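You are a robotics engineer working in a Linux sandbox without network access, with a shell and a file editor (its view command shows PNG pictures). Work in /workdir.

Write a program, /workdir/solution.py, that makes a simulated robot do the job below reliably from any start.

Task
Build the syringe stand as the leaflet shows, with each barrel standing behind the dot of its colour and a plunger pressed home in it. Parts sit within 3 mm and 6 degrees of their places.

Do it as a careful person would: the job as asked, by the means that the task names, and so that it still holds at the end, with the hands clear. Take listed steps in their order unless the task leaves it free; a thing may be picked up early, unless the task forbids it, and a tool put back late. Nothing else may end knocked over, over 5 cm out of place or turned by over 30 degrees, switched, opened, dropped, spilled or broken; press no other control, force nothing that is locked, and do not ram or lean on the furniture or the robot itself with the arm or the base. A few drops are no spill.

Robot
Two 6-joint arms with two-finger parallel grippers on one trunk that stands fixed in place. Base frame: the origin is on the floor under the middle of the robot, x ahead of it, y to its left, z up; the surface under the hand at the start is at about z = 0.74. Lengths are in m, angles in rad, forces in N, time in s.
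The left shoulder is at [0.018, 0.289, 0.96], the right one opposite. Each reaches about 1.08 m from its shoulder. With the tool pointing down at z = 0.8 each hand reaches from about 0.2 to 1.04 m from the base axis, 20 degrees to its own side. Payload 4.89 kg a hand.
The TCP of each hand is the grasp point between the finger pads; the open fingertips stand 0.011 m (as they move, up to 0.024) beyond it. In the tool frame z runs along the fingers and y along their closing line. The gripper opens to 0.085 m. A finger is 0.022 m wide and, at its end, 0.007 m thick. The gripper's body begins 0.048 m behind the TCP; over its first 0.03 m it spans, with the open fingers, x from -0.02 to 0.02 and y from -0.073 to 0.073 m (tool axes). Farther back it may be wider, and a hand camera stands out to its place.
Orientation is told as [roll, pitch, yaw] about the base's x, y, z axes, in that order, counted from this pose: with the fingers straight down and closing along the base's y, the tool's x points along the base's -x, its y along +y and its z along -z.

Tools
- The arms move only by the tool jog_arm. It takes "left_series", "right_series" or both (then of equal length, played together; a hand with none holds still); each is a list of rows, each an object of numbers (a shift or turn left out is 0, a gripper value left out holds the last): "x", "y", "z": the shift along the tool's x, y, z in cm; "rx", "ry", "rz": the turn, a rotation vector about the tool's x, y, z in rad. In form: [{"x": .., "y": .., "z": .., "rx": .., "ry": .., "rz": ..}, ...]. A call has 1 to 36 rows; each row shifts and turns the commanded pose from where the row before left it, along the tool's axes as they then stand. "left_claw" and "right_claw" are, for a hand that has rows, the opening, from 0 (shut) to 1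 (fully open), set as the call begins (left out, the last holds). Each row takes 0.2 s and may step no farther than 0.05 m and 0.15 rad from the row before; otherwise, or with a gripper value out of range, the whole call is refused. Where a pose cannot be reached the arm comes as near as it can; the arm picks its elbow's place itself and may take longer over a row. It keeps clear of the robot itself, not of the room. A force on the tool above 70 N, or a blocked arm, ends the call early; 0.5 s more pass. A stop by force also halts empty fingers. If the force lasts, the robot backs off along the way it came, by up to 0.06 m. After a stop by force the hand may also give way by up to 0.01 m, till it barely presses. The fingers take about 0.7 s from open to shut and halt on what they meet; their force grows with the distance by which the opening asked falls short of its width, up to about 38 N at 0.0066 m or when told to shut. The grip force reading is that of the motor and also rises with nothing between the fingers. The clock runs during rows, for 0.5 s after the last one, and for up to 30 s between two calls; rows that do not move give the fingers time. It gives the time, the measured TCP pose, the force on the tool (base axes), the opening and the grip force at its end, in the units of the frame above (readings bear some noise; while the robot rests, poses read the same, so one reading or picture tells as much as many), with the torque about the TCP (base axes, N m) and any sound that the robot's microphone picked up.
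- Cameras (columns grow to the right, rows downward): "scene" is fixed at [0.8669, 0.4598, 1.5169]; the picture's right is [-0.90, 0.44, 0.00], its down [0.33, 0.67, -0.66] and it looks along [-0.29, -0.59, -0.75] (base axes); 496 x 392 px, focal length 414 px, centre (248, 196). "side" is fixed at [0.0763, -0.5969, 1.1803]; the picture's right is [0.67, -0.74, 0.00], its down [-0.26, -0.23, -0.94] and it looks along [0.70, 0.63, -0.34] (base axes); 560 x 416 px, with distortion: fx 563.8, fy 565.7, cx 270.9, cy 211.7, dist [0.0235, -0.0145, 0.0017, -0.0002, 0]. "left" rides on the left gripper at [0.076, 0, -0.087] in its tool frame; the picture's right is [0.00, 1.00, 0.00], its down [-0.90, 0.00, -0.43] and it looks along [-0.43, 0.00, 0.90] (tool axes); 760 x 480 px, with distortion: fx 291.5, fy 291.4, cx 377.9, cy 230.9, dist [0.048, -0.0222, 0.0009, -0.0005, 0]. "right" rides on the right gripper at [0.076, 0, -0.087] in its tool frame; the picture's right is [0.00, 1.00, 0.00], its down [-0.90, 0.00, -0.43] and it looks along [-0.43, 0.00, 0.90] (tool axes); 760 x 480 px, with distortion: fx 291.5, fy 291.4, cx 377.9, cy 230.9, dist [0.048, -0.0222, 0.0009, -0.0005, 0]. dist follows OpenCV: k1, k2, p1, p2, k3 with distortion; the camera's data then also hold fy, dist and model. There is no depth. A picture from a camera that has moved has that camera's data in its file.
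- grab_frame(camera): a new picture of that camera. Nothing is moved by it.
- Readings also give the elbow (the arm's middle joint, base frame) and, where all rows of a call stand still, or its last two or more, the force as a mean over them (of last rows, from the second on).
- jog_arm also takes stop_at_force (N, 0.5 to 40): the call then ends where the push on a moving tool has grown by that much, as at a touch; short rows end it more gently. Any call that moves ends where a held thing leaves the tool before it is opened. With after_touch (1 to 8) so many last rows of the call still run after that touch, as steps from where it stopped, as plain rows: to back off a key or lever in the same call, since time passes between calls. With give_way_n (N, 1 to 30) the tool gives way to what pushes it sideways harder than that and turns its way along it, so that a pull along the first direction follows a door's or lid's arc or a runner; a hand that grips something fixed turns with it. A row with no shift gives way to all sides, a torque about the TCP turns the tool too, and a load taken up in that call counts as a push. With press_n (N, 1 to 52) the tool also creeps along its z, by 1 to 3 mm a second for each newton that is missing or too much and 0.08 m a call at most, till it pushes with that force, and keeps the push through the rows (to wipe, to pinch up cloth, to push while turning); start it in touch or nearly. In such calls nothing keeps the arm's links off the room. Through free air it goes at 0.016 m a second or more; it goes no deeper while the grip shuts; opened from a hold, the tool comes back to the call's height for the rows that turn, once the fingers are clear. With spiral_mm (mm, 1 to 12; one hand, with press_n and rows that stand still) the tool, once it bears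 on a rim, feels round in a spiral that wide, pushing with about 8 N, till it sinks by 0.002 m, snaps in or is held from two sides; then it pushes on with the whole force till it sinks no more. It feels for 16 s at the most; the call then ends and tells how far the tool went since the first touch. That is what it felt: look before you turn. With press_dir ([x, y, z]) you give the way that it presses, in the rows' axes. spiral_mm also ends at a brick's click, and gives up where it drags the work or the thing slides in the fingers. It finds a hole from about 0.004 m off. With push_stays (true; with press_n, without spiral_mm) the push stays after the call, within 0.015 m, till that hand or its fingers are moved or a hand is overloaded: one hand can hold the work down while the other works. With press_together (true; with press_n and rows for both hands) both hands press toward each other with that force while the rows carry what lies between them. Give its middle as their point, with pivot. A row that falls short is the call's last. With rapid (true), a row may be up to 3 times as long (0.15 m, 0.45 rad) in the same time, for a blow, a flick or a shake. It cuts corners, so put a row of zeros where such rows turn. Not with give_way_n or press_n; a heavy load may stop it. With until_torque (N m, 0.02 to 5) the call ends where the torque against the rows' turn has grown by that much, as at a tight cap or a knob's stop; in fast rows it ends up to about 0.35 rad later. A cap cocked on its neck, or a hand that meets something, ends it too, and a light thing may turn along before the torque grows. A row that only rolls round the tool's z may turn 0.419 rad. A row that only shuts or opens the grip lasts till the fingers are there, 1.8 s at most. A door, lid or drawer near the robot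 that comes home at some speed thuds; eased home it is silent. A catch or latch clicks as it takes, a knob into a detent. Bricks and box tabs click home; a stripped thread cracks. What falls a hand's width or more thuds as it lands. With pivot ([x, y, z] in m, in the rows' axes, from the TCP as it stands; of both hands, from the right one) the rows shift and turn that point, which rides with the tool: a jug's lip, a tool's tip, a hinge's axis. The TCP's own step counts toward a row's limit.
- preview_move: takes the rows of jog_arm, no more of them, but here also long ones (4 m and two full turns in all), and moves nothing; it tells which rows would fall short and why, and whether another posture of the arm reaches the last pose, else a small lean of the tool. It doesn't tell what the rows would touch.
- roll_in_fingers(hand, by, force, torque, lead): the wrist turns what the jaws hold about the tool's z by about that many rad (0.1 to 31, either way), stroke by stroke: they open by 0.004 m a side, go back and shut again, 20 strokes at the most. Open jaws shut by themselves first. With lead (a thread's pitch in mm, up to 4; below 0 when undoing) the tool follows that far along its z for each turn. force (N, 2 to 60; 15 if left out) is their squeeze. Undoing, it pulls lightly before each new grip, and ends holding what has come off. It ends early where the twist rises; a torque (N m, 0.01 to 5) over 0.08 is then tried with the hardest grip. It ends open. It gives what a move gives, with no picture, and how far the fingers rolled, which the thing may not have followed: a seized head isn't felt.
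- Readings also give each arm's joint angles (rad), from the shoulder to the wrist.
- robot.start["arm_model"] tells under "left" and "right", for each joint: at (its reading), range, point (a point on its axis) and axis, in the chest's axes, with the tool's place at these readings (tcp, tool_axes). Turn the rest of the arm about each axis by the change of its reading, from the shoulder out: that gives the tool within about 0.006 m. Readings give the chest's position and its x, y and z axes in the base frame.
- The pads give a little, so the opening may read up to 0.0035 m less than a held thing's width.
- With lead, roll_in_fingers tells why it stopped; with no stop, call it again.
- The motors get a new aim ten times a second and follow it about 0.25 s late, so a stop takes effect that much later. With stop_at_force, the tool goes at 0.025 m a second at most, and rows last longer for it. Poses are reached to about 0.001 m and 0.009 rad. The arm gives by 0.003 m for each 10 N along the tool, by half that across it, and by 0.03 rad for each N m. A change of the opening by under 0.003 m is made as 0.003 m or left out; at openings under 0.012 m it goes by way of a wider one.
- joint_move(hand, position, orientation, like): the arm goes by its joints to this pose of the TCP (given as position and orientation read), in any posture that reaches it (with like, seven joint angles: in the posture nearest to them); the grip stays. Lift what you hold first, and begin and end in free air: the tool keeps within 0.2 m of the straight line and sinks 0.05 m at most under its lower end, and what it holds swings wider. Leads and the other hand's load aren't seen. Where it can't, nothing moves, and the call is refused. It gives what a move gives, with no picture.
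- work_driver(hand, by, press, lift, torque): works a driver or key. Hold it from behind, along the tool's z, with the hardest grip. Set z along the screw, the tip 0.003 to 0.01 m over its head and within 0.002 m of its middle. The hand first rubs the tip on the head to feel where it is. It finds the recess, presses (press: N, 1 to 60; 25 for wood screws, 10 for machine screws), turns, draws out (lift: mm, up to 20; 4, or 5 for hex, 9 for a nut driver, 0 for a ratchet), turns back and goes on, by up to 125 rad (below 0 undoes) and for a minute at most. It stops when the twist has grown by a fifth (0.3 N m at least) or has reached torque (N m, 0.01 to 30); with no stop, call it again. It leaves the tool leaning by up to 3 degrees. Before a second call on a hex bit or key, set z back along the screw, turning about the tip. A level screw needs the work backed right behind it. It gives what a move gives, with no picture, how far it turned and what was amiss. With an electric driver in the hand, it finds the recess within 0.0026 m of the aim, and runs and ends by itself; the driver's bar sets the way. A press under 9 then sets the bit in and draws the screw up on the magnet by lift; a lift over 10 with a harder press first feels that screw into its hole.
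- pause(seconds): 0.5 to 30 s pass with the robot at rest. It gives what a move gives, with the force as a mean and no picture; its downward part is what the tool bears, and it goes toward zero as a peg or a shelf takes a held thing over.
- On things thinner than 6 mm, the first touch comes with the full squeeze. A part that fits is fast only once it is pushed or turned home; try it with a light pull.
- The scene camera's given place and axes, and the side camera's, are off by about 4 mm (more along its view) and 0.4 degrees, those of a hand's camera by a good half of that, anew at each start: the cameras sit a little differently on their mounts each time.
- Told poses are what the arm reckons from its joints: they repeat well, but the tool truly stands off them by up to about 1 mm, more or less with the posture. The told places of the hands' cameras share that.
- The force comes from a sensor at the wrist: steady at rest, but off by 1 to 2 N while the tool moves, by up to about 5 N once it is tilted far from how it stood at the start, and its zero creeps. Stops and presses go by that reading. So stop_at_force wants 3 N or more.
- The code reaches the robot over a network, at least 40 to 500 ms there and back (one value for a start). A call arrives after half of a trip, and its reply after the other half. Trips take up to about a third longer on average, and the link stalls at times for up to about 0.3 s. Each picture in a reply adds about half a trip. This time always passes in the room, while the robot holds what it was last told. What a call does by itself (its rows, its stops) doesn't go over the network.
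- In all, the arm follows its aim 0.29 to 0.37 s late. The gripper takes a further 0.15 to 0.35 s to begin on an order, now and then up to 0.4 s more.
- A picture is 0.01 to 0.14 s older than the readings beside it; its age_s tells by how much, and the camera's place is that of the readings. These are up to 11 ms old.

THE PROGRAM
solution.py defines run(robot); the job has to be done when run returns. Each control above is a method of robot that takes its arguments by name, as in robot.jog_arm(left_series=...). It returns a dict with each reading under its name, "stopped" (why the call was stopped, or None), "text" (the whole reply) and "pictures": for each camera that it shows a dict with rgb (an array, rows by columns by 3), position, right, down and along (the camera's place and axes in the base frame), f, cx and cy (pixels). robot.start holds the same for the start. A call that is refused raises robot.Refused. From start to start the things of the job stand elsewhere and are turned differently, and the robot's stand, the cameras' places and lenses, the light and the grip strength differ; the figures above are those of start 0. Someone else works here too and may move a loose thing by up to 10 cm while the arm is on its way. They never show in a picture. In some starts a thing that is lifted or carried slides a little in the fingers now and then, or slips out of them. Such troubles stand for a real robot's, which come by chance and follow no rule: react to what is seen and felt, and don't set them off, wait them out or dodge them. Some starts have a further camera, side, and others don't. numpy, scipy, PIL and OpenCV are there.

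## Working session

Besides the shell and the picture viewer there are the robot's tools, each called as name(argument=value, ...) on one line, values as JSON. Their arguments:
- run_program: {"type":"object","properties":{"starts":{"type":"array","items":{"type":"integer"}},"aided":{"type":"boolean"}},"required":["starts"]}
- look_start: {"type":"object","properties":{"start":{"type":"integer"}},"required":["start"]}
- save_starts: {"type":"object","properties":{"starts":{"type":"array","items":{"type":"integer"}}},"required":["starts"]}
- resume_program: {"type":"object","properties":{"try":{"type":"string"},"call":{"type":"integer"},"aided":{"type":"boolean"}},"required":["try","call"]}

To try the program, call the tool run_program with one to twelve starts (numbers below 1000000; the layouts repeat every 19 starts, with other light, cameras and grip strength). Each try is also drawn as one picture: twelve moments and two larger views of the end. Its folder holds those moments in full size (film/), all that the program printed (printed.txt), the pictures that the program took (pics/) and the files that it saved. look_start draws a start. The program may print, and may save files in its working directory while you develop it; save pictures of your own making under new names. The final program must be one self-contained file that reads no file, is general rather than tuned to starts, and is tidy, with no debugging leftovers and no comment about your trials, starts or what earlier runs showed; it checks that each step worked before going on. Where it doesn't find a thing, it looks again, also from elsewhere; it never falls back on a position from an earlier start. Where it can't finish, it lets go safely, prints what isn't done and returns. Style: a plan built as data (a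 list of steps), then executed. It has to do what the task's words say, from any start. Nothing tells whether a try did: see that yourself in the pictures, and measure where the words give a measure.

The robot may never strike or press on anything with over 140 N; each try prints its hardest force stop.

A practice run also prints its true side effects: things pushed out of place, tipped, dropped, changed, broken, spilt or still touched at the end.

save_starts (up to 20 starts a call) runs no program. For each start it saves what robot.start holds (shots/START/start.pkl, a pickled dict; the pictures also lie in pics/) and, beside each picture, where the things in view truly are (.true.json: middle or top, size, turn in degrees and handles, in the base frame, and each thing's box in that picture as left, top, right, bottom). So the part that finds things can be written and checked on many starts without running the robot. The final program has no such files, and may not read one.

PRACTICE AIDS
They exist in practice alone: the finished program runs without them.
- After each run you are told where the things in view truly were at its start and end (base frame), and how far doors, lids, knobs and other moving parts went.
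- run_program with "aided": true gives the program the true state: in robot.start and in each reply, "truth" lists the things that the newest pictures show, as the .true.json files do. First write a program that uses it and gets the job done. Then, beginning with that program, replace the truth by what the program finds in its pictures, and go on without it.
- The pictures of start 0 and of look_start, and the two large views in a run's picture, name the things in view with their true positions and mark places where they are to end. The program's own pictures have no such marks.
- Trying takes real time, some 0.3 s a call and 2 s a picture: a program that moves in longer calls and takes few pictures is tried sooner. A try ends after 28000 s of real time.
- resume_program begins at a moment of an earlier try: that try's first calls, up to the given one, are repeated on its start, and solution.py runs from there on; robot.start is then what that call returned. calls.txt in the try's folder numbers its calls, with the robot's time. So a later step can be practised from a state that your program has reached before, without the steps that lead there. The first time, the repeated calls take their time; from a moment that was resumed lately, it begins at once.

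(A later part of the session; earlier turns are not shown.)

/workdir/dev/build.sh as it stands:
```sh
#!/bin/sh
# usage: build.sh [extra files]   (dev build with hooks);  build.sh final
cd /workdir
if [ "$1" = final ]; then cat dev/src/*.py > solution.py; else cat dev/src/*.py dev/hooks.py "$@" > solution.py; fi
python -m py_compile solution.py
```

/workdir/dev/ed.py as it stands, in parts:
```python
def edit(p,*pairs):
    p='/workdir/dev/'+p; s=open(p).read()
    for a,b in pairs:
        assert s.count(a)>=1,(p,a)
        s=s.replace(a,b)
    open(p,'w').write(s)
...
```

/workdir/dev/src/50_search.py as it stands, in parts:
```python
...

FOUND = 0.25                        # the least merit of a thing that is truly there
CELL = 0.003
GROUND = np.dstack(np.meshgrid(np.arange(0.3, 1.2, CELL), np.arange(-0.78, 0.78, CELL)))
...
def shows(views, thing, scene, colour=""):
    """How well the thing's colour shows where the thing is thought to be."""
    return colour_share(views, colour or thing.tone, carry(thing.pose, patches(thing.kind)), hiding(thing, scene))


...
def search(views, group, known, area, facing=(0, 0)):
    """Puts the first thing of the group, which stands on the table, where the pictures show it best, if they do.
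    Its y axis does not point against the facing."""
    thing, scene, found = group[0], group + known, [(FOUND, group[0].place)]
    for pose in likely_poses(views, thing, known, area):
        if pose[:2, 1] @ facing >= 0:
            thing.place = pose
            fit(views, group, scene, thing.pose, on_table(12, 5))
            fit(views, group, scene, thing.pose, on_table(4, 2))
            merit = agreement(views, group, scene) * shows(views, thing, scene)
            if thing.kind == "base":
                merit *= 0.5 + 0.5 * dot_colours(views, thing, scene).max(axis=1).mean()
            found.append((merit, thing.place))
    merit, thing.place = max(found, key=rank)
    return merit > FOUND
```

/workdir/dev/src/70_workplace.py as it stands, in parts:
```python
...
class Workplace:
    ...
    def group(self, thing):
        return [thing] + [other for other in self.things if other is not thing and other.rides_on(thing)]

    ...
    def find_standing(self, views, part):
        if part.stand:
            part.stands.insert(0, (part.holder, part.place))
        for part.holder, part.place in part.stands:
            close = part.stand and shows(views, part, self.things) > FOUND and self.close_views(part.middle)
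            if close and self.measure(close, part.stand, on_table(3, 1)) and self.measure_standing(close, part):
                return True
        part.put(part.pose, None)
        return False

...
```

```bash
cd /workdir/dev; python - <<'E'
from ed import edit
edit('src/50_search.py',
('FOUND = 0.25                        # the least merit of a thing that is truly there\n',
 'FOUND = {"base": 0.36, "block": 0.36, "rest": 0.36, "leaflet": 0.25}      # the least merit of one that is truly there\n'),
('[(FOUND, group[0].place)]','[(0.0, group[0].place)]'),
('''    merit, thing.place = max(found, key=rank)
    return merit > FOUND
''','''    merit, thing.place = max(found, key=rank)
    return merit > FOUND[thing.kind]
'''),
('[(0.0, group[0].place)]','[(FOUND[group[0].kind], group[0].place)]'))
edit('src/70_workplace.py',
('shows(views, part, self.things) > FOUND and','shows(views, part, self.things) > 0.25 and'))
E
grep -n '.\{121,\}' src/*.py; grep -n FOUND src/*.py *.py; cat hooks.py; cat t_over.py | head -50
```

```text
src/50_search.py:3:FOUND = {"base": 0.36, "block": 0.36, "rest": 0.36, "leaflet": 0.25}      # the least merit of one that is truly there
src/50_search.py:259:    thing, scene, found = group[0], group + known, [(FOUND[group[0].kind], group[0].place)]
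src/50_search.py:270:    return merit > FOUND[thing.kind]


# ======================================================================== dev hooks
import pickle, time, traceback, functools
NAMES={'base':'syringe stand base','block':'drying block','rail':'stand rail','post':'stand post','barrel':'syringe barrel','plunger':'syringe plunger','rest':'rail rest'}
class D: shots=[]; truth={}; log=open('log.txt','w'); job=None; step=''; where=[]; now=0; calls=0; fits=[]; mute=0
def L(*a): print('%6.1f %3d'%(D.now,D.calls),*a,file=D.log,flush=True)
def mid(t): return carry(t.pose,(0,0,{'base':.018,'block':.018,'rest':.006}.get(t.kind,LENGTH.get(t.kind,0)/2)))
def true_of(t):
    m=[u for u in D.truth.get('now',[]) if u['name']==NAMES.get(t.kind)]
    return min(m,key=lambda u:np.linalg.norm(u['centre']-mid(t))) if m else None
def err(t):
    u=true_of(t)
    if u is None: return ''
    e=mid(t)-u['centre']; s='err %5.1f %5.1f %5.1f'%tuple(e*1e3)
    b=D.job.base
    if t.kind in PARTS and b is not None and true_of(b) is not None and np.linalg.norm(mid(t)-mid(b))<.3: s+=' rel %5.1f %5.1f %5.1f'%tuple((e-mid(b)+true_of(b)['centre'])*1e3)
    if t.kind in('base','block','rail','barrel'): s+=' dyaw %.1f'%(wrap(yaw_of(t.pose)-u['yaw']*DEG,np.pi)/DEG)
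    if t.kind in PARTS: s+=' lean %.1f/%s'%(lean_of(t.pose)/DEG,u['tilt'])
    return s
class Spy:
    def __init__(s,r): s.r=r; s.start=r.start; s.Refused=r.Refused
    def __getattr__(s,k):
        f=getattr(s.r,k)
        def g(**kw):
            rep=f(**kw); D.calls+=1; D.now=rep.get('time',D.now) or D.now
            if k=='grab_frame' and 'truth' in rep:
                D.truth[kw['camera']]=(D.calls,rep['truth'])
                D.truth['now']=list({(u['name'],tuple(u['centre'])):u for side in('left','right') if side in D.truth and D.truth[side][0]>=D.calls-1 for u in D.truth[side][1]}.values())
            if rep.get('stopped') or rep.get('heard'):
                side='left' if 'left_series' in kw else 'right'
                L('      *',str(rep.get('stopped'))[15:].replace('the force on the tool changed by as much as was asked','F').replace("; the commanded pose now lies on the row's line, as far along as the tool got",'')[:90],rep.get('heard') or '',rep.get(side+'_force'),rep.get(side+'_position'))
            return rep
        return g
def wrapm(cls,name,after=None,before=None):
    f=getattr(cls,name)
    @functools.wraps(f)
    def g(self,*a,**k):
        if before: before(self,*a,**k)
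        D.where.append(name)
        try:
            r=f(self,*a,**k)
        except Setback as e:
            if not getattr(e,'told',0): e.told=1; L('!!!!',name,e,'fits',np.round(D.fits[-3:],2))
            raise
        finally: D.where.pop()
        if after: after(self,r,*a,**k)
        return r
    setattr(cls,name,g)
_fit=fit
def fit(*a,**k):
    q=_fit(*a,**k); D.fits.append(q); return q
_shows=shows
def shows(*a,**k):
    q=_shows(*a,**k); D.fits.append(q); return q
def qs(): return 'q %.2f c %.2f'%tuple(D.fits[-2:])
def shot(h,v):
    th=D.job.things
    D.shots.append(dict(tag='/'.join(D.where),step=D.step,side=h.side,call=D.calls,pic=D.pic,tool=h.pose,opening=h.opening,other=(h.other.pose,h.other.opening),truth=D.truth.get(h.side,(0,[]))[1],time=D.now,
        mount_error=h.mount_error,arm_error=h.arm_error,table_tone=h.table_tone,anchor=D.job.anchor,solids=[(s.pose,s.half,s.round) for s in v.robot_solids],
        things=[(t.kind,t.colour,t.pose,th.index(t.holder) if isinstance(t.holder,Thing) else (t.holder.side if t.holder else None)) for t in th]))
_vi=View.__init__
def vi(self,picture,*a): D.pic=picture; _vi(self,picture,*a)
View.__init__=vi
wrapm(Hand,'look',lambda h,v:shot(h,v))
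def ang(p): return '%.3f %.3f %.3f'%tuple(p[:3,3])+' r%.0f t%.0f h%.0f'%tuple(tool_angles(p)/DEG*(1,-1,1))
wrapm(Workplace,'survey',lambda s,r:[L('  ',t.name,err(t)) for t in s.all('base','block','rest','leaflet')])
wrapm(Workplace,'calibrate',lambda s,r,h:L('  calib',h.side,np.round(D.fits[-7:],2),np.round(h.mount_error[:3,3]*1e3,1),err(s.base)))
wrapm(Workplace,'measure',lambda s,r,v,t,*a,**k:L('    track',''.join(x.hand.side[0] for x in v),t.name,qs(),err(t),'skew %.1f'%(s.skew(t)/DEG) if t.kind=='barrel' and t.holder is s.base else '','' if r else 'MISSING'))
wrapm(Workplace,'track')
_cb=covers_bore
def covers_bore(*a):
    r=_cb(*a); L('    bore',r); return r
def ml(s,r,h,v):
    L('    load',len(D.fits)-D.n0,'q',np.round(np.array(D.fits[D.n0:]).reshape(-1,3)[:4,1:].ravel(),2),'moved %.1f %.1f'%(apart(D.p0,h.load.pose)*1e3,turn_between(D.p0,h.load.pose)/DEG),err(h.load),'op',h.opening,'mid %.1f'%(h.middle*1e3))
def mlb(s,h,v): D.n0=len(D.fits); D.p0=h.load.pose
wrapm(Workplace,'measure_load',ml,mlb)
wrapm(Workplace,'watch',lambda s,r,h,*a:L('    watch',ang(h.other.aim)))
wrapm(Workplace,'seek',lambda s,r,v,p:L('  sought',p.name,'LOST' if p in s.lost else err(p),np.round(p.middle,3),np.round(D.fits[-6:],2)))
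for n in('first_views','views','travel','stand_off','overview','close_views'): wrapm(Workplace,n)
wrapm(Builder,'take_hold',lambda s,r,h,p,g,*a:L('  fetched op',h.opening),lambda s,h,p,g,*a:L('  fetch',h.side,ang(p.pose@g),'ahead %.1f'%(1e3*np.linalg.norm(g[:2,3])/max(np.linalg.norm(g[:2,2]),1e-3))))
wrapm(Builder,'insert',lambda s,r,h,st,a:L('  insert',r,ang(h.pose),'height %.1f'%((st.part.pose[2,3]-s.seat(st)[2,3])*1e3)))
_ll=likely_lines
def likely_lines(*a):
    r=list(_ll(*a)); L('    lines',*['%.2f %s %s'%(c,np.round(m,3),np.round(d,2)) for c,m,d in r]); return r
_fl=fit_loose
def fit_loose(*a):
    r=_fl(*a); L('    loose %.2f'%r[0]); return r
_cp=choose_push
def choose_push(*a):
    r=_cp(*a); L('    push',np.round(a[2].middle,3),*([r[0].side,ang(r[1]),np.round(r[2],3)] if r[0] else [])); return r
wrapm(Hand,'feel_round',None,lambda h,f:L('    spiral'))
def stepb(s,st): D.step=str(st); L('==',st,st.hole)
for n in ('build_in','square','press','inspect'):
    if hasattr(Builder,n): wrapm(Builder,n,None,stepb)
for n in ('bring','line_up','let_go','recover','lay_down','take_stock','push_free'):
    if hasattr(Builder,n): wrapm(Builder,n,None,(lambda n:lambda s,*a,**k:L('  '+n))(n))
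D.setbacks=0; D.most=7
_attempt=attempt
def attempt(*a):
    r=_attempt(*a); D.setbacks+=not r
    if D.setbacks>D.most: raise RuntimeError('too many setbacks')
    return r
_init=Builder.__init__
def init(self,robot): D.job=self; _init(self,robot)
Builder.__init__=init
_run=run
def verdict(robot):
    T={}
    for c in('scene','left','right'):
        for u in robot.grab_frame(camera=c).get('truth',[]): T[u['name'],tuple(u['centre'])]=u
    T=list(T.values()); B=[u for u in T if u['name']==NAMES['base']]
    if not B: return
    b=level(*B[0]['centre'][:2],TABLE,B[0]['yaw']*DEG); out=[]; ok=True
    for kind,holes in(('post',POST_HOLES),('rail',(0,)),('barrel',BARREL_HOLES),('plunger',BARREL_HOLES)):
        for x in holes:
            c=carry(b,(x,HOLE_ROW,SEATED[kind]+LENGTH[kind]/2)); m=[u for u in T if u['name']==NAMES[kind]]
            if not m: out.append('?'); continue
            u=min(m,key=lambda u:np.linalg.norm(u['centre']-c)); d=np.linalg.norm(u['centre']-c)*1e3; y=wrap(u['yaw']*DEG-yaw_of(b),np.pi)/DEG if kind in('rail','barrel') else 0
            ok&=bool(d<3 and abs(y)<6 and min(u['tilt'],180-u['tilt'])<6); out.append('%s%.1f'%(kind[:2],d)+('/%.0f'%y if kind=='barrel' else ''))
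    print('VERDICT',ok,' '.join(out)); L('VERDICT',ok,' '.join(out))
def run(robot):
    robot=Spy(robot)
    try: _run(robot)
    except Exception as e:
        open('trace.txt','w').write(traceback.format_exc()); L('CRASH',repr(e)[:200]); print('CRASH',D.step,repr(e)[:200])
    finally:
        for s in D.shots: s['pic']=dict(s['pic'])
        pickle.dump(D.shots,open('shots.pkl','wb')); verdict(robot); L('cpu %.0f'%time.process_time())
# t_over.py run... : for each take_stock with a lost part, the lines found in the overview pictures vs the truth
import os,time,re; os.environ['UPTO']='99'
from data import *
import data
for run in sys.argv[1:]:
    sh=data._shots(run); area=None; log=open(f'/workdir/runs/{run}/log.txt').read().split('\n'); done=set()
    first=[s['call'] for s in sh[:4]]; area=table_top(at(run,first)[0]); area=cv2.erode(area,np.ones((13,13)))
    area*=np.maximum(within(1.06,np.array([.018,.289])),within(1.06,np.array([.018,-.289])))
    for i,l in enumerate(log):
        if 'take_stock' not in l: continue
        c0=int(l[6:].split()[0]); nxt=[m for m in log[i:] if 'sought' in m or '==' in m]
        if not nxt or 'sought' not in nxt[0]: continue
        name=re.search(r'sought (.*?) (err|LOST)',nxt[0]).group(1)
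        calls=[s['call'] for s in sh if s['call']>c0 and 'overview' in s['tag']][:4]; V,th=at(run,calls)
        T=[u for s in sh if c0<s['call']<c0+60 for u in s['truth'] if name.split()[-1] in u['name'] and 'rest' not in u['name'] and min([np.linalg.norm(t.middle-u['centre']) for t in th if t.kind==name.split()[-1]]+[9])>.012]
        if not T: print(run,c0,name,'no truth'); continue
        u=T[0]; key=(name,*np.round(u['centre'],2))
        if key in done: continue
        done.add(key); part=Thing(name.split()[-1],np.eye(4),colour=name.split()[0] if ' ' in name else ''); t=time.time()
        R=list(likely_lines(V,part,th,area)); best=max(R,key=lambda r:r[0])
        print(run,c0,name,u['centre'],u['tilt'],'|',*['%.2f d%.0f'%(c,1e3*np.linalg.norm(m-u['centre'])) for c,m,d in R],'OK' if np.linalg.norm(best[1]-u['centre'])<.035 else 'WRONG '+str(np.round(best[1],3)),'%.1fs'%(time.time()-t),flush=True)
```

```bash
cd /workdir; cat dev/src/10_geometry.py dev/src/40_camera.py dev/src/45_fit.py dev/src/60_hand.py
```

```text
"""Builds the syringe stand: two posts, the rail, four barrels and four plungers.

The hand cameras find the things by colour and then fit models of their edges. Grips are chosen by a search over
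tilts and directions of the hand that weighs the room round it and the reach of the arm.
Lengths are in m, angles in rad, forces in N; poses are 4 x 4 matrices.
"""
import itertools
from dataclasses import dataclass, field
from functools import cached_property, lru_cache

import cv2
import numpy as np
from scipy.spatial import KDTree
from scipy.spatial.transform import Rotation

# -------------------------------------------------------------------------------- poses

UP = np.array([0.0, 0.0, 1.0])
FINGERS_DOWN = np.diag([-1.0, 1.0, -1.0])
DEG = np.pi / 180


def frame(position=(0, 0, 0), axes=np.eye(3)):
    pose = np.eye(4)
    pose[:3, :3], pose[:3, 3] = axes, position
    return pose


def level(x, y, z, yaw=0.0):
    c, s = np.cos(yaw), np.sin(yaw)
    return frame((x, y, z), [[c, -s, 0], [s, c, 0], [0, 0, 1]])


def nudge(change):
    """The pose for a shift (first three numbers) and a rotation vector (last three)."""
    return frame(change[:3], Rotation.from_rotvec(change[3:]).as_matrix())


def inverse(pose):
    return frame(-pose[:3, :3].T @ pose[:3, 3], pose[:3, :3].T)


def carry(pose, points):
    return np.asarray(points) @ pose[:3, :3].T + pose[:3, 3]


def shifted(pose, by):
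    return frame(pose[:3, 3] + by, pose[:3, :3])


def raised(pose, by):
    return shifted(pose, UP * by)


def backed(pose, by):
    return shifted(pose, -pose[:3, 2] * by)


def yaw_of(pose):
    return np.arctan2(pose[1, 0], pose[0, 0])


def lean_of(pose):
    return np.arccos(np.clip(pose[2, 2], -1, 1))


def wrap(angle, period=2 * np.pi):
    return (angle + period / 2) % period - period / 2


def apart(a, b):
    return np.linalg.norm(a[:3, 3] - b[:3, 3])


def turn_between(a, b):
    return np.arccos(np.clip((np.trace(a[:3, :3].T @ b[:3, :3]) - 1) / 2, -1, 1))


def tool_pose(position, angles):
    return frame(position, Rotation.from_euler("xyz", angles).as_matrix() @ FINGERS_DOWN)


def tool_angles(pose):
    axes = pose[:3, :3] @ FINGERS_DOWN
    return np.array([np.arctan2(axes[2, 1], axes[2, 2]), -np.arcsin(np.clip(axes[2, 0], -1, 1)), yaw_of(axes)])


def aimed(point, tilt, heading, ahead):
    """The tool leans by tilt toward the heading, and the point lies so far ahead of the TCP."""
    return backed(tool_pose(point, (0, -tilt, heading)), ahead)


def between(a, b, step, turn):
    """Poses from a (left out) to b; the wrist never turns through its rear, where its joint ends."""
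    start, end = tool_angles(a), tool_angles(b)
    count = max(1, int(np.ceil(max(apart(a, b) / step, np.abs(end - start).sum() / turn) - 1e-6)))
    return [tool_pose(a[:3, 3] + (b[:3, 3] - a[:3, 3]) * k, start + (end - start) * k)
            for k in np.arange(1, count + 1) / count]


def along(corners, step, turn):
    return [pose for a, b in zip(corners, corners[1:]) for pose in between(a, b, step, turn)]


def spaced(low, high, step):
    return np.linspace(low, high, max(2, int(np.ceil((high - low) / step)) + 1))


def grid(xs, ys, zs):
    return np.array(list(itertools.product(xs, ys, zs)))


def rank(option):
    """The cost or merit by which an option is ranked."""
    return option[0]


# -------------------------------------------------------------------------------- pictures

# Colours as tones (see View.tones) less those of the table, which cancels the light: the middle and the width of each.
TONES = {
    "table": ((0, 0, 0), (0.05, 0.06, 0.2)),
    "base": ((-0.14, -0.55, -0.25), (0.11, 0.17, 0.4)),
    "block": ((-0.41, -0.03, -0.4), (0.09, 0.06, 0.35)),
    "rail": ((0.1, -0.75, -1.25), (0.17, 0.3, 0.4)),
    "leaflet": ((-0.31, -0.11, 0.1), (0.07, 0.06, 0.35)),
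    "post": ((0.2, -0.95, -1.3), (0.18, 0.38, 0.55)),
    "plunger": ((-0.3, -0.04, -0.15), (0.1, 0.07, 0.6)),
    "red": ((1.5, -0.1, -1.2), (0.5, 0.4, 0.7)),
    "yellow": ((-0.08, -1.8, -0.6), (0.15, 0.5, 0.45)),
    "green": ((-1.5, -0.45, -1.0), (0.55, 0.25, 0.6)),
    "blue": ((-0.35, 1.45, -1.2), (0.6, 0.5, 0.7)),
}
# How some of them show besides: in full light, in deep shade, or where a lamp glares on them.
OTHER_TONES = {
    "table": (((-0.02, -0.03, 0.4), (0.05, 0.07, 0.2)), ((0.12, 0.06, -0.35), (0.05, 0.06, 0.15)),
              ((0.27, 0.12, -0.6), (0.06, 0.06, 0.15))),
    "base": (((-0.12, -0.33, 0.0), (0.07, 0.07, 0.2)),),
    "block": (((-0.41, -0.07, -0.05), (0.06, 0.05, 0.15)),),
    "rail": (((0.02, -0.38, -0.75), (0.08, 0.08, 0.2)), ((-0.15, -0.2, -0.42), (0.07, 0.04, 0.16))),
    "post": (((0.42, -1.0, -1.7), (0.12, 0.25, 0.3)),),
}


def camera_pose(picture):
    axes = np.column_stack([picture["right"], picture["down"], picture["along"]])
    return frame(picture["position"], Rotation.from_matrix(axes).as_matrix())


def first_hit(eye, rays, solids, swell=0.0):
    """For each ray from the eye, the multiple of it at which it first meets one of the solids."""
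    nearest = np.full(len(rays), np.inf)
    for solid in solids:
        half = np.maximum(solid.half + swell, 1e-4)
        start = (eye - solid.pose[:3, 3]) @ solid.pose[:3, :3] / half
        way = rays @ solid.pose[:3, :3] / half + 1e-9
        enter, leave = (-np.sign(way) - start) / way, (np.sign(way) - start) / way
        if solid.round:
            a, b = (way[:, :2] ** 2).sum(axis=1), way[:, :2] @ start[:2]
            root = np.sqrt(np.maximum(b ** 2 - a * (start[:2] @ start[:2] - 1), 0))
            enter[:, :2], leave[:, :2] = ((-b - root) / a)[:, None], ((-b + root) / a)[:, None]
        enter, leave = enter.max(axis=1), leave.min(axis=1)
        nearest = np.where((enter < leave) & (enter > 0), np.minimum(nearest, enter), nearest)
    return nearest


class View:
    """A picture from a hand camera, freed of distortion, with the parts of the robot that may show in it."""

    def __init__(self, picture, hand, robot_solids):
        self.hand, self.told, self.robot_solids = hand, camera_pose(picture), robot_solids
        self.correction = np.eye(4)
        self.focal = np.array([picture["f"], picture.get("fy", picture["f"])])
        self.centre = np.array([picture["cx"], picture["cy"]]) - 0.5
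        self.size = np.array(picture["rgb"].shape[1::-1])
        lens = np.array([[self.focal[0], 0, self.centre[0]], [0, self.focal[1], self.centre[1]], [0, 0, 1]])
        maps = cv2.initUndistortRectifyMap(lens, np.array(picture.get("dist", np.zeros(5)), float), None, lens,
                                           tuple(map(int, self.size)), cv2.CV_32FC1)
        self.rgb = cv2.remap(np.float32(picture["rgb"]), *maps, cv2.INTER_CUBIC, borderMode=cv2.BORDER_REPLICATE)

    @property
    def pose(self):
        return self.correction @ shifted(self.told, self.hand.arm_error) @ self.hand.mount_error

    @property
    def eye(self):
        return self.pose[:3, 3]

    @cached_property
    def tones(self):
        """For each pixel the logarithms of red over green, of blue over green and of the brightness."""
        logs = np.log(cv2.GaussianBlur(self.rgb, (0, 0), 0.8).clip(0) + 6)
        return np.dstack([logs[..., 0] - logs[..., 1], logs[..., 2] - logs[..., 1], logs.mean(axis=2)])

    def likeness(self, colour, pixels):
        """From 0 to 1: how well the pixels agree with a colour."""
        looks = np.float32([TONES[colour], *OTHER_TONES.get(colour, ())])
        tones, hue = look_up(self.tones, pixels) - self.hand.table_tone, looks[0, 0, :2]
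        if colour in COLOURS:       # these may show much stronger
            tones[..., :2] /= np.maximum(tones[..., :2] @ hue / (hue @ hue), 1)[..., None]
        distance = np.min([(((tones - middle) / width) ** 2).sum(axis=-1) for middle, width in looks], axis=0)
        return 1 / (1 + (distance / 4) ** 3)

    def project(self, points):
        local = carry(inverse(self.pose), points)
        return local[..., :2] / np.maximum(local[..., 2:], 1e-3) * self.focal + self.centre

    def inside(self, pixels):
        return ((pixels >= 6) & (pixels <= self.size - 7)).all(axis=-1)

    def sees(self, points, solids):
        """Which of the points lie in the picture, hidden neither by the solids nor by the robot."""
        rays = points - self.eye
        return (self.inside(self.project(points)) & (first_hit(self.eye, rays, solids, -0.0003) > 0.998)
                & (first_hit(self.eye, rays, self.robot_solids, 0.0005) > 1))

    def depths(self, solids, swell=0.0):
        """A picture, at a quarter of the size, of how far along the view the solids lie."""
        pixels = np.dstack(np.meshgrid(*(np.arange(0, n, 4) for n in self.size)))
        rays = np.dstack([(pixels - self.centre) / self.focal, np.ones(pixels.shape[:2])])
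        rays = rays.reshape(-1, 3) @ self.pose[:3, :3].T
        return np.float32(np.minimum(first_hit(self.eye, rays, solids, swell), 2).reshape(pixels.shape[:2]))

    def streaks(self):
        """A picture that is 1 on narrow things which stand out from what is round them."""
        round_about = cv2.medianBlur(np.uint8(self.rgb.clip(0, 255)), 2 * int(5.5 / max(0.15, self.eye[2] - TABLE)) + 1)
        ratio = (cv2.GaussianBlur(self.rgb, (0, 0), 0.8).clip(0) + 6) / (np.float32(round_about) + 6)
        return np.minimum(np.linalg.norm(np.log(ratio), axis=2) / 0.25, 1) ** 2


def look_up(image, pixels):
    """The image's values at the pixels, for an array of pixels of any shape."""
    flat = np.float32(pixels).reshape(-1, 2)
    padded = np.resize(flat, (len(flat) // 1000 + 1, 1000, 2))
    values = cv2.remap(image, padded, None, cv2.INTER_LINEAR, borderMode=cv2.BORDER_REPLICATE)
    return values.reshape(-1, *image.shape[2:])[:len(flat)].reshape(*pixels.shape[:-1], *image.shape[2:])


# -------------------------------------------------------------------------------- fitting edges

RODS = ("post", "barrel", "plunger")
CLEAR_EDGE = 0.08                   # change of colour per pixel, as a share of the brightness
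MODEL_ERROR = 0.0004
MOUNT_SPREAD = np.array([0.003] * 3 + [0.3 * DEG] * 3)


def circle(centre, radius, across):
    turns = np.linspace(0, 2 * np.pi, max(12, int((radius + across) / 0.0006)), endpoint=False)
    cos, sin = np.cos(turns), np.sin(turns)
    return np.c_[radius * cos, across * sin, 0 * cos] + centre, np.c_[-radius * sin, across * cos, 0 * cos]


def line(start, end, step):
    count = max(1, int(np.linalg.norm(end - start) / step))
    return start + np.outer((np.arange(count) + 0.5) / count, end - start), np.tile(end - start, (count, 1))


@lru_cache(None)
def creases(kind):
    """Points on the fixed edges of a thing, and their directions. Edges that lie in the table's shade are left out."""
    edges = [circle((x, y, z), radius, radius) for x, y, z, radius in RINGS.get(kind, ())]
    for solid in SOLIDS[kind]:
        a, b, c = solid.half
        if solid.round:
            edges += [circle(carry(solid.pose, (0, 0, z)), a * k, b * k) for z, k in ((-c, 1), (c, solid.flare))]
            continue
        corners = carry(solid.pose, grid((-a, a), (-b, b), (-c, c)))
        for one, other in itertools.combinations(range(8), 2):
            start, end = corners[one], corners[other]
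            shaded = kind in ("base", "block", "rest") and max(start[2], end[2]) < 0.001
            if one ^ other in (1, 2, 4) and np.linalg.norm(end - start) > 0.007 and not shaded:
                edges.append(line(start, end, 0.012 if kind == "leaflet" else 0.004))
    return tuple(np.vstack(column) for column in zip(*edges))


def outline(thing, eye):
    """The edges that the thing shows to the eye, were nothing in the way. Of round parts only the silhouette counts."""
    local_eye, edges = carry(inverse(thing.pose), eye), [creases(thing.kind)]
    for solid in SOLIDS[thing.kind]:
        radius, _, half = solid.half
        if solid.round and half > 0.002:
            to_tangent = np.arccos(min(1, radius / np.hypot(*local_eye[:2])))
            for turn in np.arctan2(local_eye[1], local_eye[0]) + np.array([-to_tangent, to_tangent]):
                out = radius * np.array([np.cos(turn), np.sin(turn), 0])
                edges.append(line(*carry(solid.pose, [out - half * UP, out * solid.flare + half * UP]), 0.003))
    points, directions = (np.vstack(column) for column in zip(*edges))
    if thing.kind in RODS:
        across = np.cross(points - local_eye, directions)
        across *= 0.0008 / np.linalg.norm(across, axis=1, keepdims=True)
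        free = [np.isinf(first_hit(local_eye, points + k * across - local_eye, SOLIDS[thing.kind])) for k in (-1, 1)]
        points, directions = points[free[0] | free[1]], directions[free[0] | free[1]]
    return carry(thing.pose, points), directions @ thing.pose[:3, :3].T


def edge_samples(view, group, scene, offsets):
    """For the visible edge points of a group of things: the points, how their pixels move across the edge when they
    move in space, and the change of colour at these offsets (pixels) across the edge."""
    points, directions = (np.vstack(column) for column in zip(*(outline(thing, view.eye) for thing in group)))
    seen = view.sees(points, solids_of(scene))
    points, directions = points[seen], directions[seen]
    pixels = view.project(points)
    motion = np.stack([view.project(points + 1e-5 * axis) - pixels for axis in np.eye(3)], axis=2) / 1e-5
    tangent = np.einsum("npk,nk->np", motion, directions)
    tangent /= np.linalg.norm(tangent, axis=1, keepdims=True) + 1e-12
    across = tangent[:, ::-1] * (-1, 1)
    spots = pixels[:, None] + np.r_[offsets[0] - [1, 0.5], offsets, offsets[-1] + [0.5, 1]][:, None] * across[:, None]
    colours = sum(look_up(view.rgb, spots + k * tangent[:, None]) for k in (-1, 0, 1)) / 3
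    change = np.linalg.norm(colours[:, 4:] - colours[:, :-4], axis=2) / 2
    brightness = colours.mean(axis=2)
    return points, np.einsum("np,npk->nk", across, motion), change, change / (brightness[:, 2:-2] + 25)


def leverage(points, slopes, pivot):
    """How far the edge pixels move for each of the six motions about the pivot."""
    return np.hstack([slopes @ pivot[:3, :3], np.cross(points - pivot[:3, 3], slopes) @ pivot[:3, :3]])


def nearest_edges(change, contrast, offsets):
    """The offset and the contrast of the edge that each point most likely belongs to."""
    peak = (change[:, 1:-1] >= change[:, :-2]) & (change[:, 1:-1] > change[:, 2:])
    merit = peak * np.minimum(contrast[:, 1:-1], 2 * CLEAR_EDGE) * np.exp(-(offsets[1:-1] / offsets[-1]) ** 2)
    rows, best = np.arange(len(change)), merit.argmax(axis=1) + 1
    before, at, after = (change[rows, best + k] for k in (-1, 0, 1))
    fine = np.clip((after - before) / (2 * (2 * at - before - after) + 1e-9), -0.5, 0.5)
    return offsets[best] + 0.5 * fine, contrast[rows, best] * peak.any(axis=1)


def fit(views, group, scene, pivot, spread, calibrate=False, strict=False):
    """Moves the first thing of the group, with all that rides on it, until the group's edges lie on those of the
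    pictures. The spread tells how far it may be off in each motion about the pivot. With calibrate the camera's seat
    on the hand is fitted too. Gives the share of the edges that were found; with strict, that of the lengthwise or
    the crosswise ones, whichever is less."""
    thing, hand, first_pose = group[0], views[0].hand, group[0].pose
    spread = np.r_[spread, MOUNT_SPREAD] if calibrate else np.array(spread)
    moved, chance = np.zeros(len(spread)), np.random.default_rng(0)
    for reach, scatter in ((20, 1.0), (8, 0.3), (3.5, 0), (2.5, 0), (2, 0), (2, 0)):
        offsets = np.arange(-reach, reach + 0.1, 0.5)
        samples = [edge_samples(view, group, scene, offsets) for view in views]
        here = pivot @ nudge(moved[:6])
        lever = np.vstack([np.hstack([leverage(points, slopes, here), -leverage(points, slopes, view.pose)])
                           for view, (points, slopes, _, _) in zip(views, samples)])[:, :len(spread)] * spread
        slopes, change, contrast = (np.vstack([sample[k] for sample in samples]) for k in (1, 2, 3))
        if len(lever) < 12:
            return 0.0
        prior = moved / np.maximum(spread, 1e-12)
        if scatter:
            guesses = chance.normal(size=(3000, len(spread))) * scatter * chance.uniform(0, 1.3, (3000, 1))
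            merit = np.float32(np.minimum(contrast / CLEAR_EDGE, 1.5))
            merit = cv2.GaussianBlur(merit, (0, 0), 3 * scatter + 1, sigmaY=0.01)
            columns = np.clip(np.rint(2 * (guesses @ lever.T + reach)), 0, len(offsets) - 1).astype(int)
            scores = merit[np.arange(len(lever)), columns].mean(axis=1) - 0.003 * ((guesses + prior) ** 2).sum(axis=1)
            step = guesses[scores.argmax()]
        else:
            found, clearness = nearest_edges(change, contrast, offsets)
            step, tolerance = np.zeros(len(spread)), np.hypot(0.9, MODEL_ERROR * np.linalg.norm(slopes, axis=1))
            for _ in range(5):
                outlying = 1 + ((found - lever @ step) / (0.25 * reach * tolerance)) ** 2
                weighted = lever.T * (np.minimum(clearness / CLEAR_EDGE, 1) / outlying / tolerance) ** 2
                step = np.linalg.solve(weighted @ lever + np.eye(len(spread)), weighted @ found - prior)
        moved += step * spread
        thing.put(pivot @ nudge(moved[:6]) @ inverse(pivot) @ first_pose, thing.holder)
        if calibrate:
            hand.mount_error = nudge(moved[6:])
    matched = (np.abs(found - lever @ step) < tolerance) & (clearness > CLEAR_EDGE / 2)
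    if thing.kind in RODS or not strict:
        return matched.mean()
    weights = (slopes @ thing.pose[:3, :2] / tolerance[:, None]) ** 2
    return (matched @ weights / (weights.sum(axis=0) + 5 * weights.max())).min()


# -------------------------------------------------------------------------------- moving a hand

MOST_ROWS = 36


class Setback(Exception):
    """Something did not go as planned; the work is taken up again from what is then seen."""


class Hand:
    """One arm with its gripper and camera. The rows of a call count from the commanded pose, so that is tracked."""

    def __init__(self, robot, side, readings):
        self.robot, self.side, self.readings = robot, side, readings
        self.sign = 1 if side == "left" else -1
        self.arm = Arm(robot.start["arm_model"][side], np.array(robot.start["chest position"]))
        self.arm_error, self.mount_error = np.zeros(3), np.eye(4)
        self.pose = self.aim = self.told_pose()
        self.mount = inverse(self.pose) @ camera_pose(robot.start["pictures"][side])
        self.middle = 0.0           # where the fingers meet along the tool's y, as the camera sees it
        self.other = self.load = self.table_tone = None
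        self.sounds, self.slipped = [], False

    def told_pose(self):
        position, angles = self.readings[self.side + "_position"], self.readings[self.side + "_orientation"]
        return tool_pose(self.arm_error + position, angles)

    def correct(self, by):
        """Counts all poses of this arm as shifted from now on."""
        self.arm_error, self.pose, self.aim = self.arm_error + by, shifted(self.pose, by), shifted(self.aim, by)

    @property
    def opening(self):
        return self.readings[self.side + "_opening"]

    @property
    def holds_load(self):
        return self.opening > 0.65 * GRIP_WIDTH[self.load.kind] and not self.slipped

    @property
    def load_solids(self):
        return placed_solids(self.load.kind, self.load.place) if self.load else []

    def rods(self, pose):
        """The whole arm at this tool pose as (start, end, radius), for the other hand to keep away from."""
        return self.arm.posture(pose)[1] + [(pose[:3, 3], backed(pose, self.arm.tool)[:3, 3], 0.07)]

    def solids(self, pose):
        """What the other hand's camera may see of this arm."""
        neck = [(backed(pose, 0.095)[:3, 3], backed(pose, self.arm.tool + 0.05)[:3, 3], 0.045),
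                (*carry(pose, [(0.03, 0, -0.115), (0.1, 0, -0.095)]), 0.02)]
        return gripper_solids(pose, self.opening) + [rod_solid(*rod) for rod in neck + self.arm.posture(pose)[1]]

    def look(self):
        picture = self.robot.grab_frame(camera=self.side)["pictures"][self.side]
        self.pose = shifted(camera_pose(picture), self.arm_error) @ inverse(self.mount)
        view = View(picture, self, gripper_solids(self.pose, self.opening) + self.other.solids(self.other.pose))
        if self.table_tone is None:
            self.table_tone = table_tone(view)
        return view

    def follow(self, poses, opening=None, **options):
        """Plays one row for each pose; tells why the motion was stopped, if it was."""
        if opening is not None:
            options[self.side + "_claw"] = float(np.clip(opening / FULL_OPENING, 0, 1))
        for done in range(0, len(poses), MOST_ROWS):
            way = [self.aim] + poses[done:done + MOST_ROWS]
            rows = [jog_row(inverse(a) @ b) for a, b in zip(way, way[1:])]
            try:
                reply = self.robot.jog_arm(**{self.side + "_series": rows}, **options)
            except self.robot.Refused as refusal:
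                raise Setback(f"a move of the {self.side} hand was refused: {refusal}") from refusal
            self.readings.update(reply)
            self.sounds.append(str(reply.get("heard")))
            self.pose, stopped = self.told_pose(), reply["stopped"] or ""
            if not stopped:
                self.aim = way[-1]
            else:
                self.aim = self.pose if "measured one" in stopped else nearest_on_way(way, self.pose)
            self.slipped = "left the tool" in stopped
            if self.load and not self.holds_load:
                raise Setback(f"the {self.load.name} has slipped out")
            if stopped:
                return stopped
        return None

    def move(self, *goals, last=-UP, step=0.04, **options):
        """Goes through free air. The arm lands most exactly after short rows, so the way ends in such along `last`."""
        for _ in range(2):
            way = [self.aim]
            for goal in (*goals[:-1], shifted(goals[-1], -0.006 * last)):
                way += between(way[-1], goal, step, 0.14) + [goal]
            stopped = self.follow(way[1:-1] + between(way[-1], goals[-1], 0.003, 0.14) + [goals[-1]], **options)
            distance, turn = apart(self.pose, self.aim), turn_between(self.pose, self.aim)
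            self.aim, goals = frame(self.pose[:3, 3], (self.pose if turn > 0.012 else self.aim)[:3, :3]), goals[-1:]
            if stopped or distance > 0.02:
                break
            if distance < 0.004 and turn < 0.03:
                return
        raise Setback(f"the {self.side} hand did not get where it should: {stopped or 'it fell short'}")

    def feel(self, *goals, force, step=0.004):
        """Goes on until the push has grown by the force; tells whether it has."""
        return bool(self.follow(along([self.aim, *goals], step, 0.05), stop_at_force=force))

    def feel_round(self, force):
        """Presses what it holds downward and circles until it sinks into its hole."""
        self.follow([self.aim] * 3, press_n=force, spiral_mm=2, press_dir=[float(k) for k in -self.aim[2, :3]])
        self.aim = self.pose

    def jaws(self, opening):
        """Sets the opening and waits until the fingers are at rest."""
        self.follow([self.aim] * 4, opening)
        for _ in range(3):
            if abs(self.opening - opening) < 0.003 or self.readings[self.side + "_gripper_force"] > 12:
                break
            self.follow([self.aim] * 2, opening)


def jog_row(step):
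    numbers = np.r_[step[:3, 3] * 100, Rotation.from_matrix(step[:3, :3]).as_rotvec()]
    return dict(zip(("x", "y", "z", "rx", "ry", "rz"), map(float, numbers)))


def nearest_on_way(way, pose):
    """After a stop the commanded pose lies on the way, as far along as the tool got."""
    nearest = min([way[0]] + along(way, 0.0005, 0.01), key=lambda p: apart(p, pose) + 0.05 * turn_between(p, pose))
    return nearest if apart(nearest, pose) < 0.003 and turn_between(nearest, pose) < 0.03 else pose
```

```bash
cd /workdir; dev/build.sh; cat dev/lg.sh; ls runs | tail -20
```

```text
#!/bin/sh
# lg.sh run [from-line] : compact log
cut -c1-${W:-175} /workdir/runs/$1/log.txt | grep -v 'track r. base\|track l. base\|  bring\|  let_go\|  line_up' | sed -n "${2:-8},${3:-\$}p"
028_start31
028_start35
029_start101
029_start202
029_start303
029_start404
029_start505
029_start606
036_start1001
036_start1022
036_start1035
036_start1045
036_start1058
036_start1064
036_start1069
036_start1083
036_start1088
036_start1092
036_start1095
036_start606
```

run_program(starts=[606,1035,1092,1058,1045,1064], aided=true)

```text
start 606: the program ran to its end; ended at 893 s after 371 calls; force stops 0; side effects: none; picture: runs/037_start606/film.png
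truly, at the start (base frame, m): syringe stand base middle [0.745, -0.131, 0.758], turned 68.0 degrees; stand post middle [0.694, 0.101, 0.797], turned -50.0 degrees; stand post middle [0.666, -0.351, 0.797], turned -104.0 degrees; stand rail middle [0.559, -0.123, 0.757], turned -101.0 degrees; syringe barrel middle [0.713, -0.388, 0.805], turned -14.0 degrees; syringe barrel middle [0.758, 0.187, 0.805], turned -50.0 degrees; syringe barrel middle [0.773, -0.352, 0.805], turned -104.0 degrees; syringe barrel middle [0.751, 0.116, 0.805], turned 40.0 degrees; syringe plunger middle [0.761, -0.4, 0.794], turned -104.0 degrees; syringe plunger middle [0.79, 0.148, 0.794], turned -50.0 degrees; syringe plunger middle [0.725, -0.34, 0.794], turned -104.0 degrees; syringe plunger middle [0.719, 0.155, 0.794], turned -50.0 degrees; drying block middle [0.717, -0.364, 0.758], turned -104.0 degrees; drying block middle [0.734, 0.134, 0.758], turned -50.0 degrees; rail rest middle [0.559, -0.123, 0.746], turned -101.0 degrees
truly, at the end (base frame, m): syringe stand base middle [0.745, -0.131, 0.758], turned 68.0 degrees; stand post middle [0.778, -0.024, 0.797], turned -67.0 degrees; stand post middle [0.694, -0.231, 0.797], turned -83.0 degrees; stand rail middle [0.736, -0.128, 0.823], turned -112.0 degrees; syringe barrel middle [0.71, -0.192, 0.805], turned 68.0 degrees; syringe barrel middle [0.727, -0.149, 0.805], turned -112.0 degrees; syringe barrel middle [0.744, -0.107, 0.805], turned -116.0 degrees; syringe barrel middle [0.762, -0.064, 0.805], turned 66.0 degrees; syringe plunger middle [0.71, -0.192, 0.83], turned -94.0 degrees; syringe plunger middle [0.762, -0.064, 0.83], turned -53.0 degrees; syringe plunger middle [0.727, -0.149, 0.83], turned -85.0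 degrees; syringe plunger middle [0.744, -0.107, 0.83], turned -68.0 degrees; rail rest middle [0.559, -0.123, 0.746], turned -101.0 degrees
The stand is built.
VERDICT True po0.4 po0.7 ra0.8 ba0.9/0 ba0.7/0 ba1.2/-4 ba1.0/-2 pl0.8 pl0.5 pl1.2 pl0.9

start 1035: the program ran to its end; ended at 965 s after 383 calls; force stops 0; side effects: none; picture: runs/037_start1035/film.png
truly, at the start (base frame, m): syringe stand base middle [0.89, -0.096, 0.758], turned 88.0 degrees; stand post middle [0.739, 0.142, 0.797], turned -78.0 degrees; stand post middle [0.731, -0.364, 0.797], turned -56.0 degrees; stand rail middle [0.742, -0.054, 0.757], turned -69.0 degrees; syringe barrel middle [0.79, -0.355, 0.805], turned 34.0 degrees; syringe barrel middle [0.835, 0.187, 0.805], turned -78.0 degrees; syringe barrel middle [0.804, -0.286, 0.805], turned -56.0 degrees; syringe barrel middle [0.796, 0.128, 0.805], turned 12.0 degrees; syringe plunger middle [0.831, -0.327, 0.794], turned -56.0 degrees; syringe plunger middle [0.845, 0.138, 0.794], turned -78.0 degrees; syringe plunger middle [0.762, -0.314, 0.794], turned -56.0 degrees; syringe plunger middle [0.786, 0.177, 0.794], turned -78.0 degrees; drying block middle [0.774, -0.336, 0.758], turned -56.0 degrees; drying block middle [0.789, 0.152, 0.758], turned -78.0 degrees; rail rest middle [0.742, -0.054, 0.746], turned -69.0 degrees
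truly, at the end (base frame, m): syringe stand base middle [0.89, -0.096, 0.758], turned 88.0 degrees; stand post middle [0.884, 0.016, 0.797], turned -75.0 degrees; stand post middle [0.877, -0.208, 0.797], turned -45.0 degrees; stand rail middle [0.88, -0.096, 0.823], turned 88.0 degrees; syringe barrel middle [0.878, -0.165, 0.805], turned 89.0 degrees; syringe barrel middle [0.879, -0.119, 0.805], turned -90.0 degrees; syringe barrel middle [0.881, -0.073, 0.805], turned -92.0 degrees; syringe barrel middle [0.882, -0.027, 0.805], turned -91.0 degrees; syringe plunger middle [0.878, -0.165, 0.83], turned -71.0 degrees; syringe plunger middle [0.882, -0.027, 0.83], turned -69.0 degrees; syringe plunger middle [0.879, -0.119, 0.83], turned -57.0 degrees; syringe plunger middle [0.881, -0.073, 0.83], turned -71.0 degrees
The stand is built.
VERDICT True po1.0 po0.4 ra0.3 ba0.8/1 ba0.7/2 ba0.6/0 ba0.7/1 pl0.6 pl0.5 pl0.5 pl0.6

start 1092: the program ran to its end; ended at 960 s after 387 calls; force stops 0; side effects: none; picture: runs/037_start1092/film.png
truly, at the start (base frame, m): syringe stand base middle [0.89, -0.096, 0.758], turned 88.0 degrees; stand post middle [0.739, 0.142, 0.797], turned -78.0 degrees; stand post middle [0.731, -0.364, 0.797], turned -56.0 degrees; stand rail middle [0.742, -0.054, 0.757], turned -69.0 degrees; syringe barrel middle [0.79, -0.355, 0.805], turned 34.0 degrees; syringe barrel middle [0.835, 0.187, 0.805], turned -78.0 degrees; syringe barrel middle [0.804, -0.286, 0.805], turned -56.0 degrees; syringe barrel middle [0.796, 0.128, 0.805], turned 12.0 degrees; syringe plunger middle [0.831, -0.327, 0.794], turned -56.0 degrees; syringe plunger middle [0.845, 0.138, 0.794], turned -78.0 degrees; syringe plunger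 middle [0.762, -0.314, 0.794], turned -56.0 degrees; syringe plunger middle [0.786, 0.177, 0.794], turned -78.0 degrees; drying block middle [0.774, -0.336, 0.758], turned -56.0 degrees; drying block middle [0.789, 0.152, 0.758], turned -78.0 degrees
truly, at the end (base frame, m): syringe stand base middle [0.89, -0.096, 0.758], turned 88.0 degrees; stand post middle [0.884, 0.016, 0.797], turned -76.0 degrees; stand post middle [0.877, -0.208, 0.797], turned -45.0 degrees; stand rail middle [0.88, -0.096, 0.823], turned 88.0 degrees; syringe barrel middle [0.878, -0.164, 0.805], turned 88.0 degrees; syringe barrel middle [0.879, -0.119, 0.805], turned -92.0 degrees; syringe barrel middle [0.881, -0.073, 0.805], turned -91.0 degrees; syringe barrel middle [0.882, -0.027, 0.805], turned -93.0 degrees; syringe plunger middle [0.878, -0.164, 0.83], turned -72.0 degrees; syringe plunger middle [0.882, -0.027, 0.83], turned -70.0 degrees; syringe plunger middle [0.879, -0.119, 0.83], turned -76.0 degrees; syringe plunger middle [0.881, -0.073, 0.83], turned -71.0 degrees
The stand is built.
VERDICT True po1.0 po0.4 ra0.3 ba0.9/0 ba0.7/0 ba0.6/1 ba0.7/-1 pl0.8 pl0.5 pl0.5 pl0.6

start 1058: the program ran to its end; ended at 937 s after 382 calls; force stops 0; side effects: none; picture: runs/037_start1058/film.png
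truly, at the start (base frame, m): syringe stand base middle [0.906, 0.068, 0.758], turned -64.0 degrees; stand post middle [0.805, 0.33, 0.797], turned -119.0 degrees; stand post middle [0.818, -0.157, 0.797], turned -91.0 degrees; stand rail middle [0.716, 0.047, 0.757], turned -98.0 degrees; syringe barrel middle [0.871, -0.183, 0.805], turned -1.0 degrees; syringe barrel middle [0.908, 0.301, 0.805], turned -119.0 degrees; syringe barrel middle [0.922, -0.133, 0.805], turned -91.0 degrees; syringe barrel middle [0.84, 0.282, 0.805], turned -29.0 degrees; syringe plunger middle [0.921, -0.183, 0.794], turned -91.0 degrees; syringe plunger middle [0.884, 0.257, 0.794], turned -119.0 degrees; syringe plunger middle [0.872, -0.133, 0.794], turned -91.0 degrees; syringe plunger middle [0.865, 0.325, 0.794], turned -119.0 degrees; drying block middle [0.851, 0.304, 0.758], turned -119.0 degrees; rail rest middle [0.716, 0.047, 0.746], turned -98.0 degrees; drying block middle [0.87, -0.158, 0.758], turned -91.0 degrees
truly, at the end (base frame, m): syringe stand base middle [0.906, 0.068, 0.758], turned -64.0 degrees; stand post middle [0.866, 0.173, 0.797], turned -139.0 degrees; stand post middle [0.964, -0.029, 0.797], turned -64.0 degrees; stand rail middle [0.915, 0.073, 0.823], turned -64.0 degrees; syringe barrel middle [0.885, 0.135, 0.805], turned -63.0 degrees; syringe barrel middle [0.905, 0.093, 0.805], turned -65.0 degrees; syringe barrel middle [0.925, 0.052, 0.805], turned -64.0 degrees; syringe barrel middle [0.945, 0.011, 0.805], turned -65.0 degrees; syringe plunger middle [0.945, 0.011, 0.83], turned -86.0 degrees; syringe plunger middle [0.885, 0.135, 0.83], turned -120.0 degrees; syringe plunger middle [0.925, 0.052, 0.83], turned -86.0 degrees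; syringe plunger middle [0.905, 0.093, 0.83], turned -124.0 degrees
The stand is built.
VERDICT True po0.3 po0.8 ra0.6 ba0.8/1 ba0.5/-1 ba0.6/0 ba0.8/-1 pl0.7 pl0.3 pl0.4 pl0.7

start 1045: the program ran to its end; ended at 1003 s after 351 calls; force stops 0; side effects: none; picture: runs/037_start1045/film.png
truly, at the start (base frame, m): syringe stand base middle [0.749, -0.083, 0.758], turned -78.0 degrees; stand post middle [0.626, 0.181, 0.797], turned -63.0 degrees; stand post middle [0.697, -0.341, 0.797], turned -66.0 degrees; stand rail middle [0.583, -0.148, 0.757], turned -85.0 degrees; syringe barrel middle [0.756, -0.341, 0.805], turned 24.0 degrees; syringe barrel middle [0.707, 0.251, 0.805], turned -63.0 degrees; syringe barrel middle [0.781, -0.275, 0.805], turned -66.0 degrees; syringe barrel middle [0.685, 0.184, 0.805], turned 27.0 degrees; syringe plunger middle [0.802, -0.32, 0.794], turned -66.0 degrees; syringe plunger middle [0.73, 0.207, 0.794], turned -63.0 degrees; syringe plunger middle [0.736, -0.296, 0.794], turned -66.0 degrees; syringe plunger middle [0.663, 0.228, 0.794], turned -63.0 degrees; drying block middle [0.744, -0.319, 0.758], turned -66.0 degrees; drying block middle [0.672, 0.205, 0.758], turned -63.0 degrees; rail rest middle [0.583, -0.148, 0.746], turned -85.0 degrees
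truly, at the end (base frame, m): syringe stand base middle [0.749, -0.083, 0.758], turned -78.0 degrees; stand post middle [0.736, 0.029, 0.797], turned -63.0 degrees; stand post middle [0.782, -0.19, 0.797], turned -63.0 degrees; stand rail middle [0.759, -0.08, 0.823], turned -78.0 degrees; syringe barrel middle [0.745, -0.013, 0.805], turned 100.0 degrees; syringe barrel middle [0.755, -0.058, 0.805], turned -75.0 degrees; syringe barrel middle [0.764, -0.103, 0.805], turned -78.0 degrees; syringe barrel middle [0.774, -0.148, 0.805], turned -75.0 degrees; syringe plunger middle [0.774, -0.148, 0.83], turned -47.0 degrees; syringe plunger middle [0.745, -0.013, 0.83], turned -102.0 degrees; syringe plunger middle [0.764, -0.103, 0.83], turned -61.0 degrees; syringe plunger middle [0.755, -0.058, 0.83], turned -99.0 degrees; rail rest middle [0.585, -0.148, 0.746], turned -85.0 degrees; drying block middle [0.672, 0.205, 0.758], turned -63.0 degrees
The stand is built.
VERDICT True po0.7 po0.5 ra0.9 ba0.9/-2 ba1.2/3 ba0.8/0 ba1.1/3 pl0.8 pl1.1 pl0.7 pl1.0

start 1064: the program ran to its end; ended at 878 s after 342 calls; force stops 0; side effects: none; picture: runs/037_start1064/film.png
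truly, at the start (base frame, m): syringe stand base middle [0.749, -0.083, 0.758], turned -78.0 degrees; stand post middle [0.626, 0.181, 0.797], turned -63.0 degrees; stand post middle [0.697, -0.341, 0.797], turned -66.0 degrees; stand rail middle [0.583, -0.148, 0.757], turned -85.0 degrees; syringe barrel middle [0.756, -0.341, 0.805], turned 24.0 degrees; syringe barrel middle [0.707, 0.251, 0.805], turned -63.0 degrees; syringe barrel middle [0.781, -0.275, 0.805], turned -66.0 degrees; syringe barrel middle [0.686, 0.184, 0.805], turned 27.0 degrees; syringe plunger middle [0.802, -0.321, 0.794], turned -66.0 degrees; syringe plunger middle [0.73, 0.206, 0.794], turned -63.0 degrees; syringe plunger middle [0.736, -0.296, 0.794], turned -66.0 degrees; syringe plunger middle [0.663, 0.228, 0.794], turned -63.0 degrees; drying block middle [0.672, 0.205, 0.758], turned -63.0 degrees; drying block middle [0.744, -0.319, 0.758], turned -66.0 degrees; rail rest middle [0.583, -0.148, 0.746], turned -85.0 degrees
truly, at the end (base frame, m): syringe stand base middle [0.749, -0.083, 0.758], turned -78.0 degrees; stand post middle [0.736, 0.029, 0.797], turned -78.0 degrees; stand post middle [0.783, -0.191, 0.797], turned -63.0 degrees; stand rail middle [0.759, -0.081, 0.823], turned -78.0 degrees; syringe barrel middle [0.744, -0.013, 0.805], turned 103.0 degrees; syringe barrel middle [0.754, -0.059, 0.805], turned -78.0 degrees; syringe barrel middle [0.764, -0.104, 0.805], turned -78.0 degrees; syringe barrel middle [0.773, -0.148, 0.805], turned -75.0 degrees; syringe plunger middle [0.773, -0.148, 0.83], turned -48.0 degrees; syringe plunger middle [0.744, -0.013, 0.83], turned -117.0 degrees; syringe plunger middle [0.764, -0.104, 0.83], turned -61.0 degrees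; syringe plunger middle [0.754, -0.059, 0.83], turned -101.0 degrees; rail rest middle [0.582, -0.148, 0.746], turned -85.0 degrees; drying block middle [0.672, 0.205, 0.758], turned -63.0 degrees
The stand is built.
VERDICT True po0.7 po1.1 ra0.2 ba0.8/1 ba0.8/0 ba0.9/0 ba0.7/3 pl0.7 pl0.6 pl0.8 pl0.5
```

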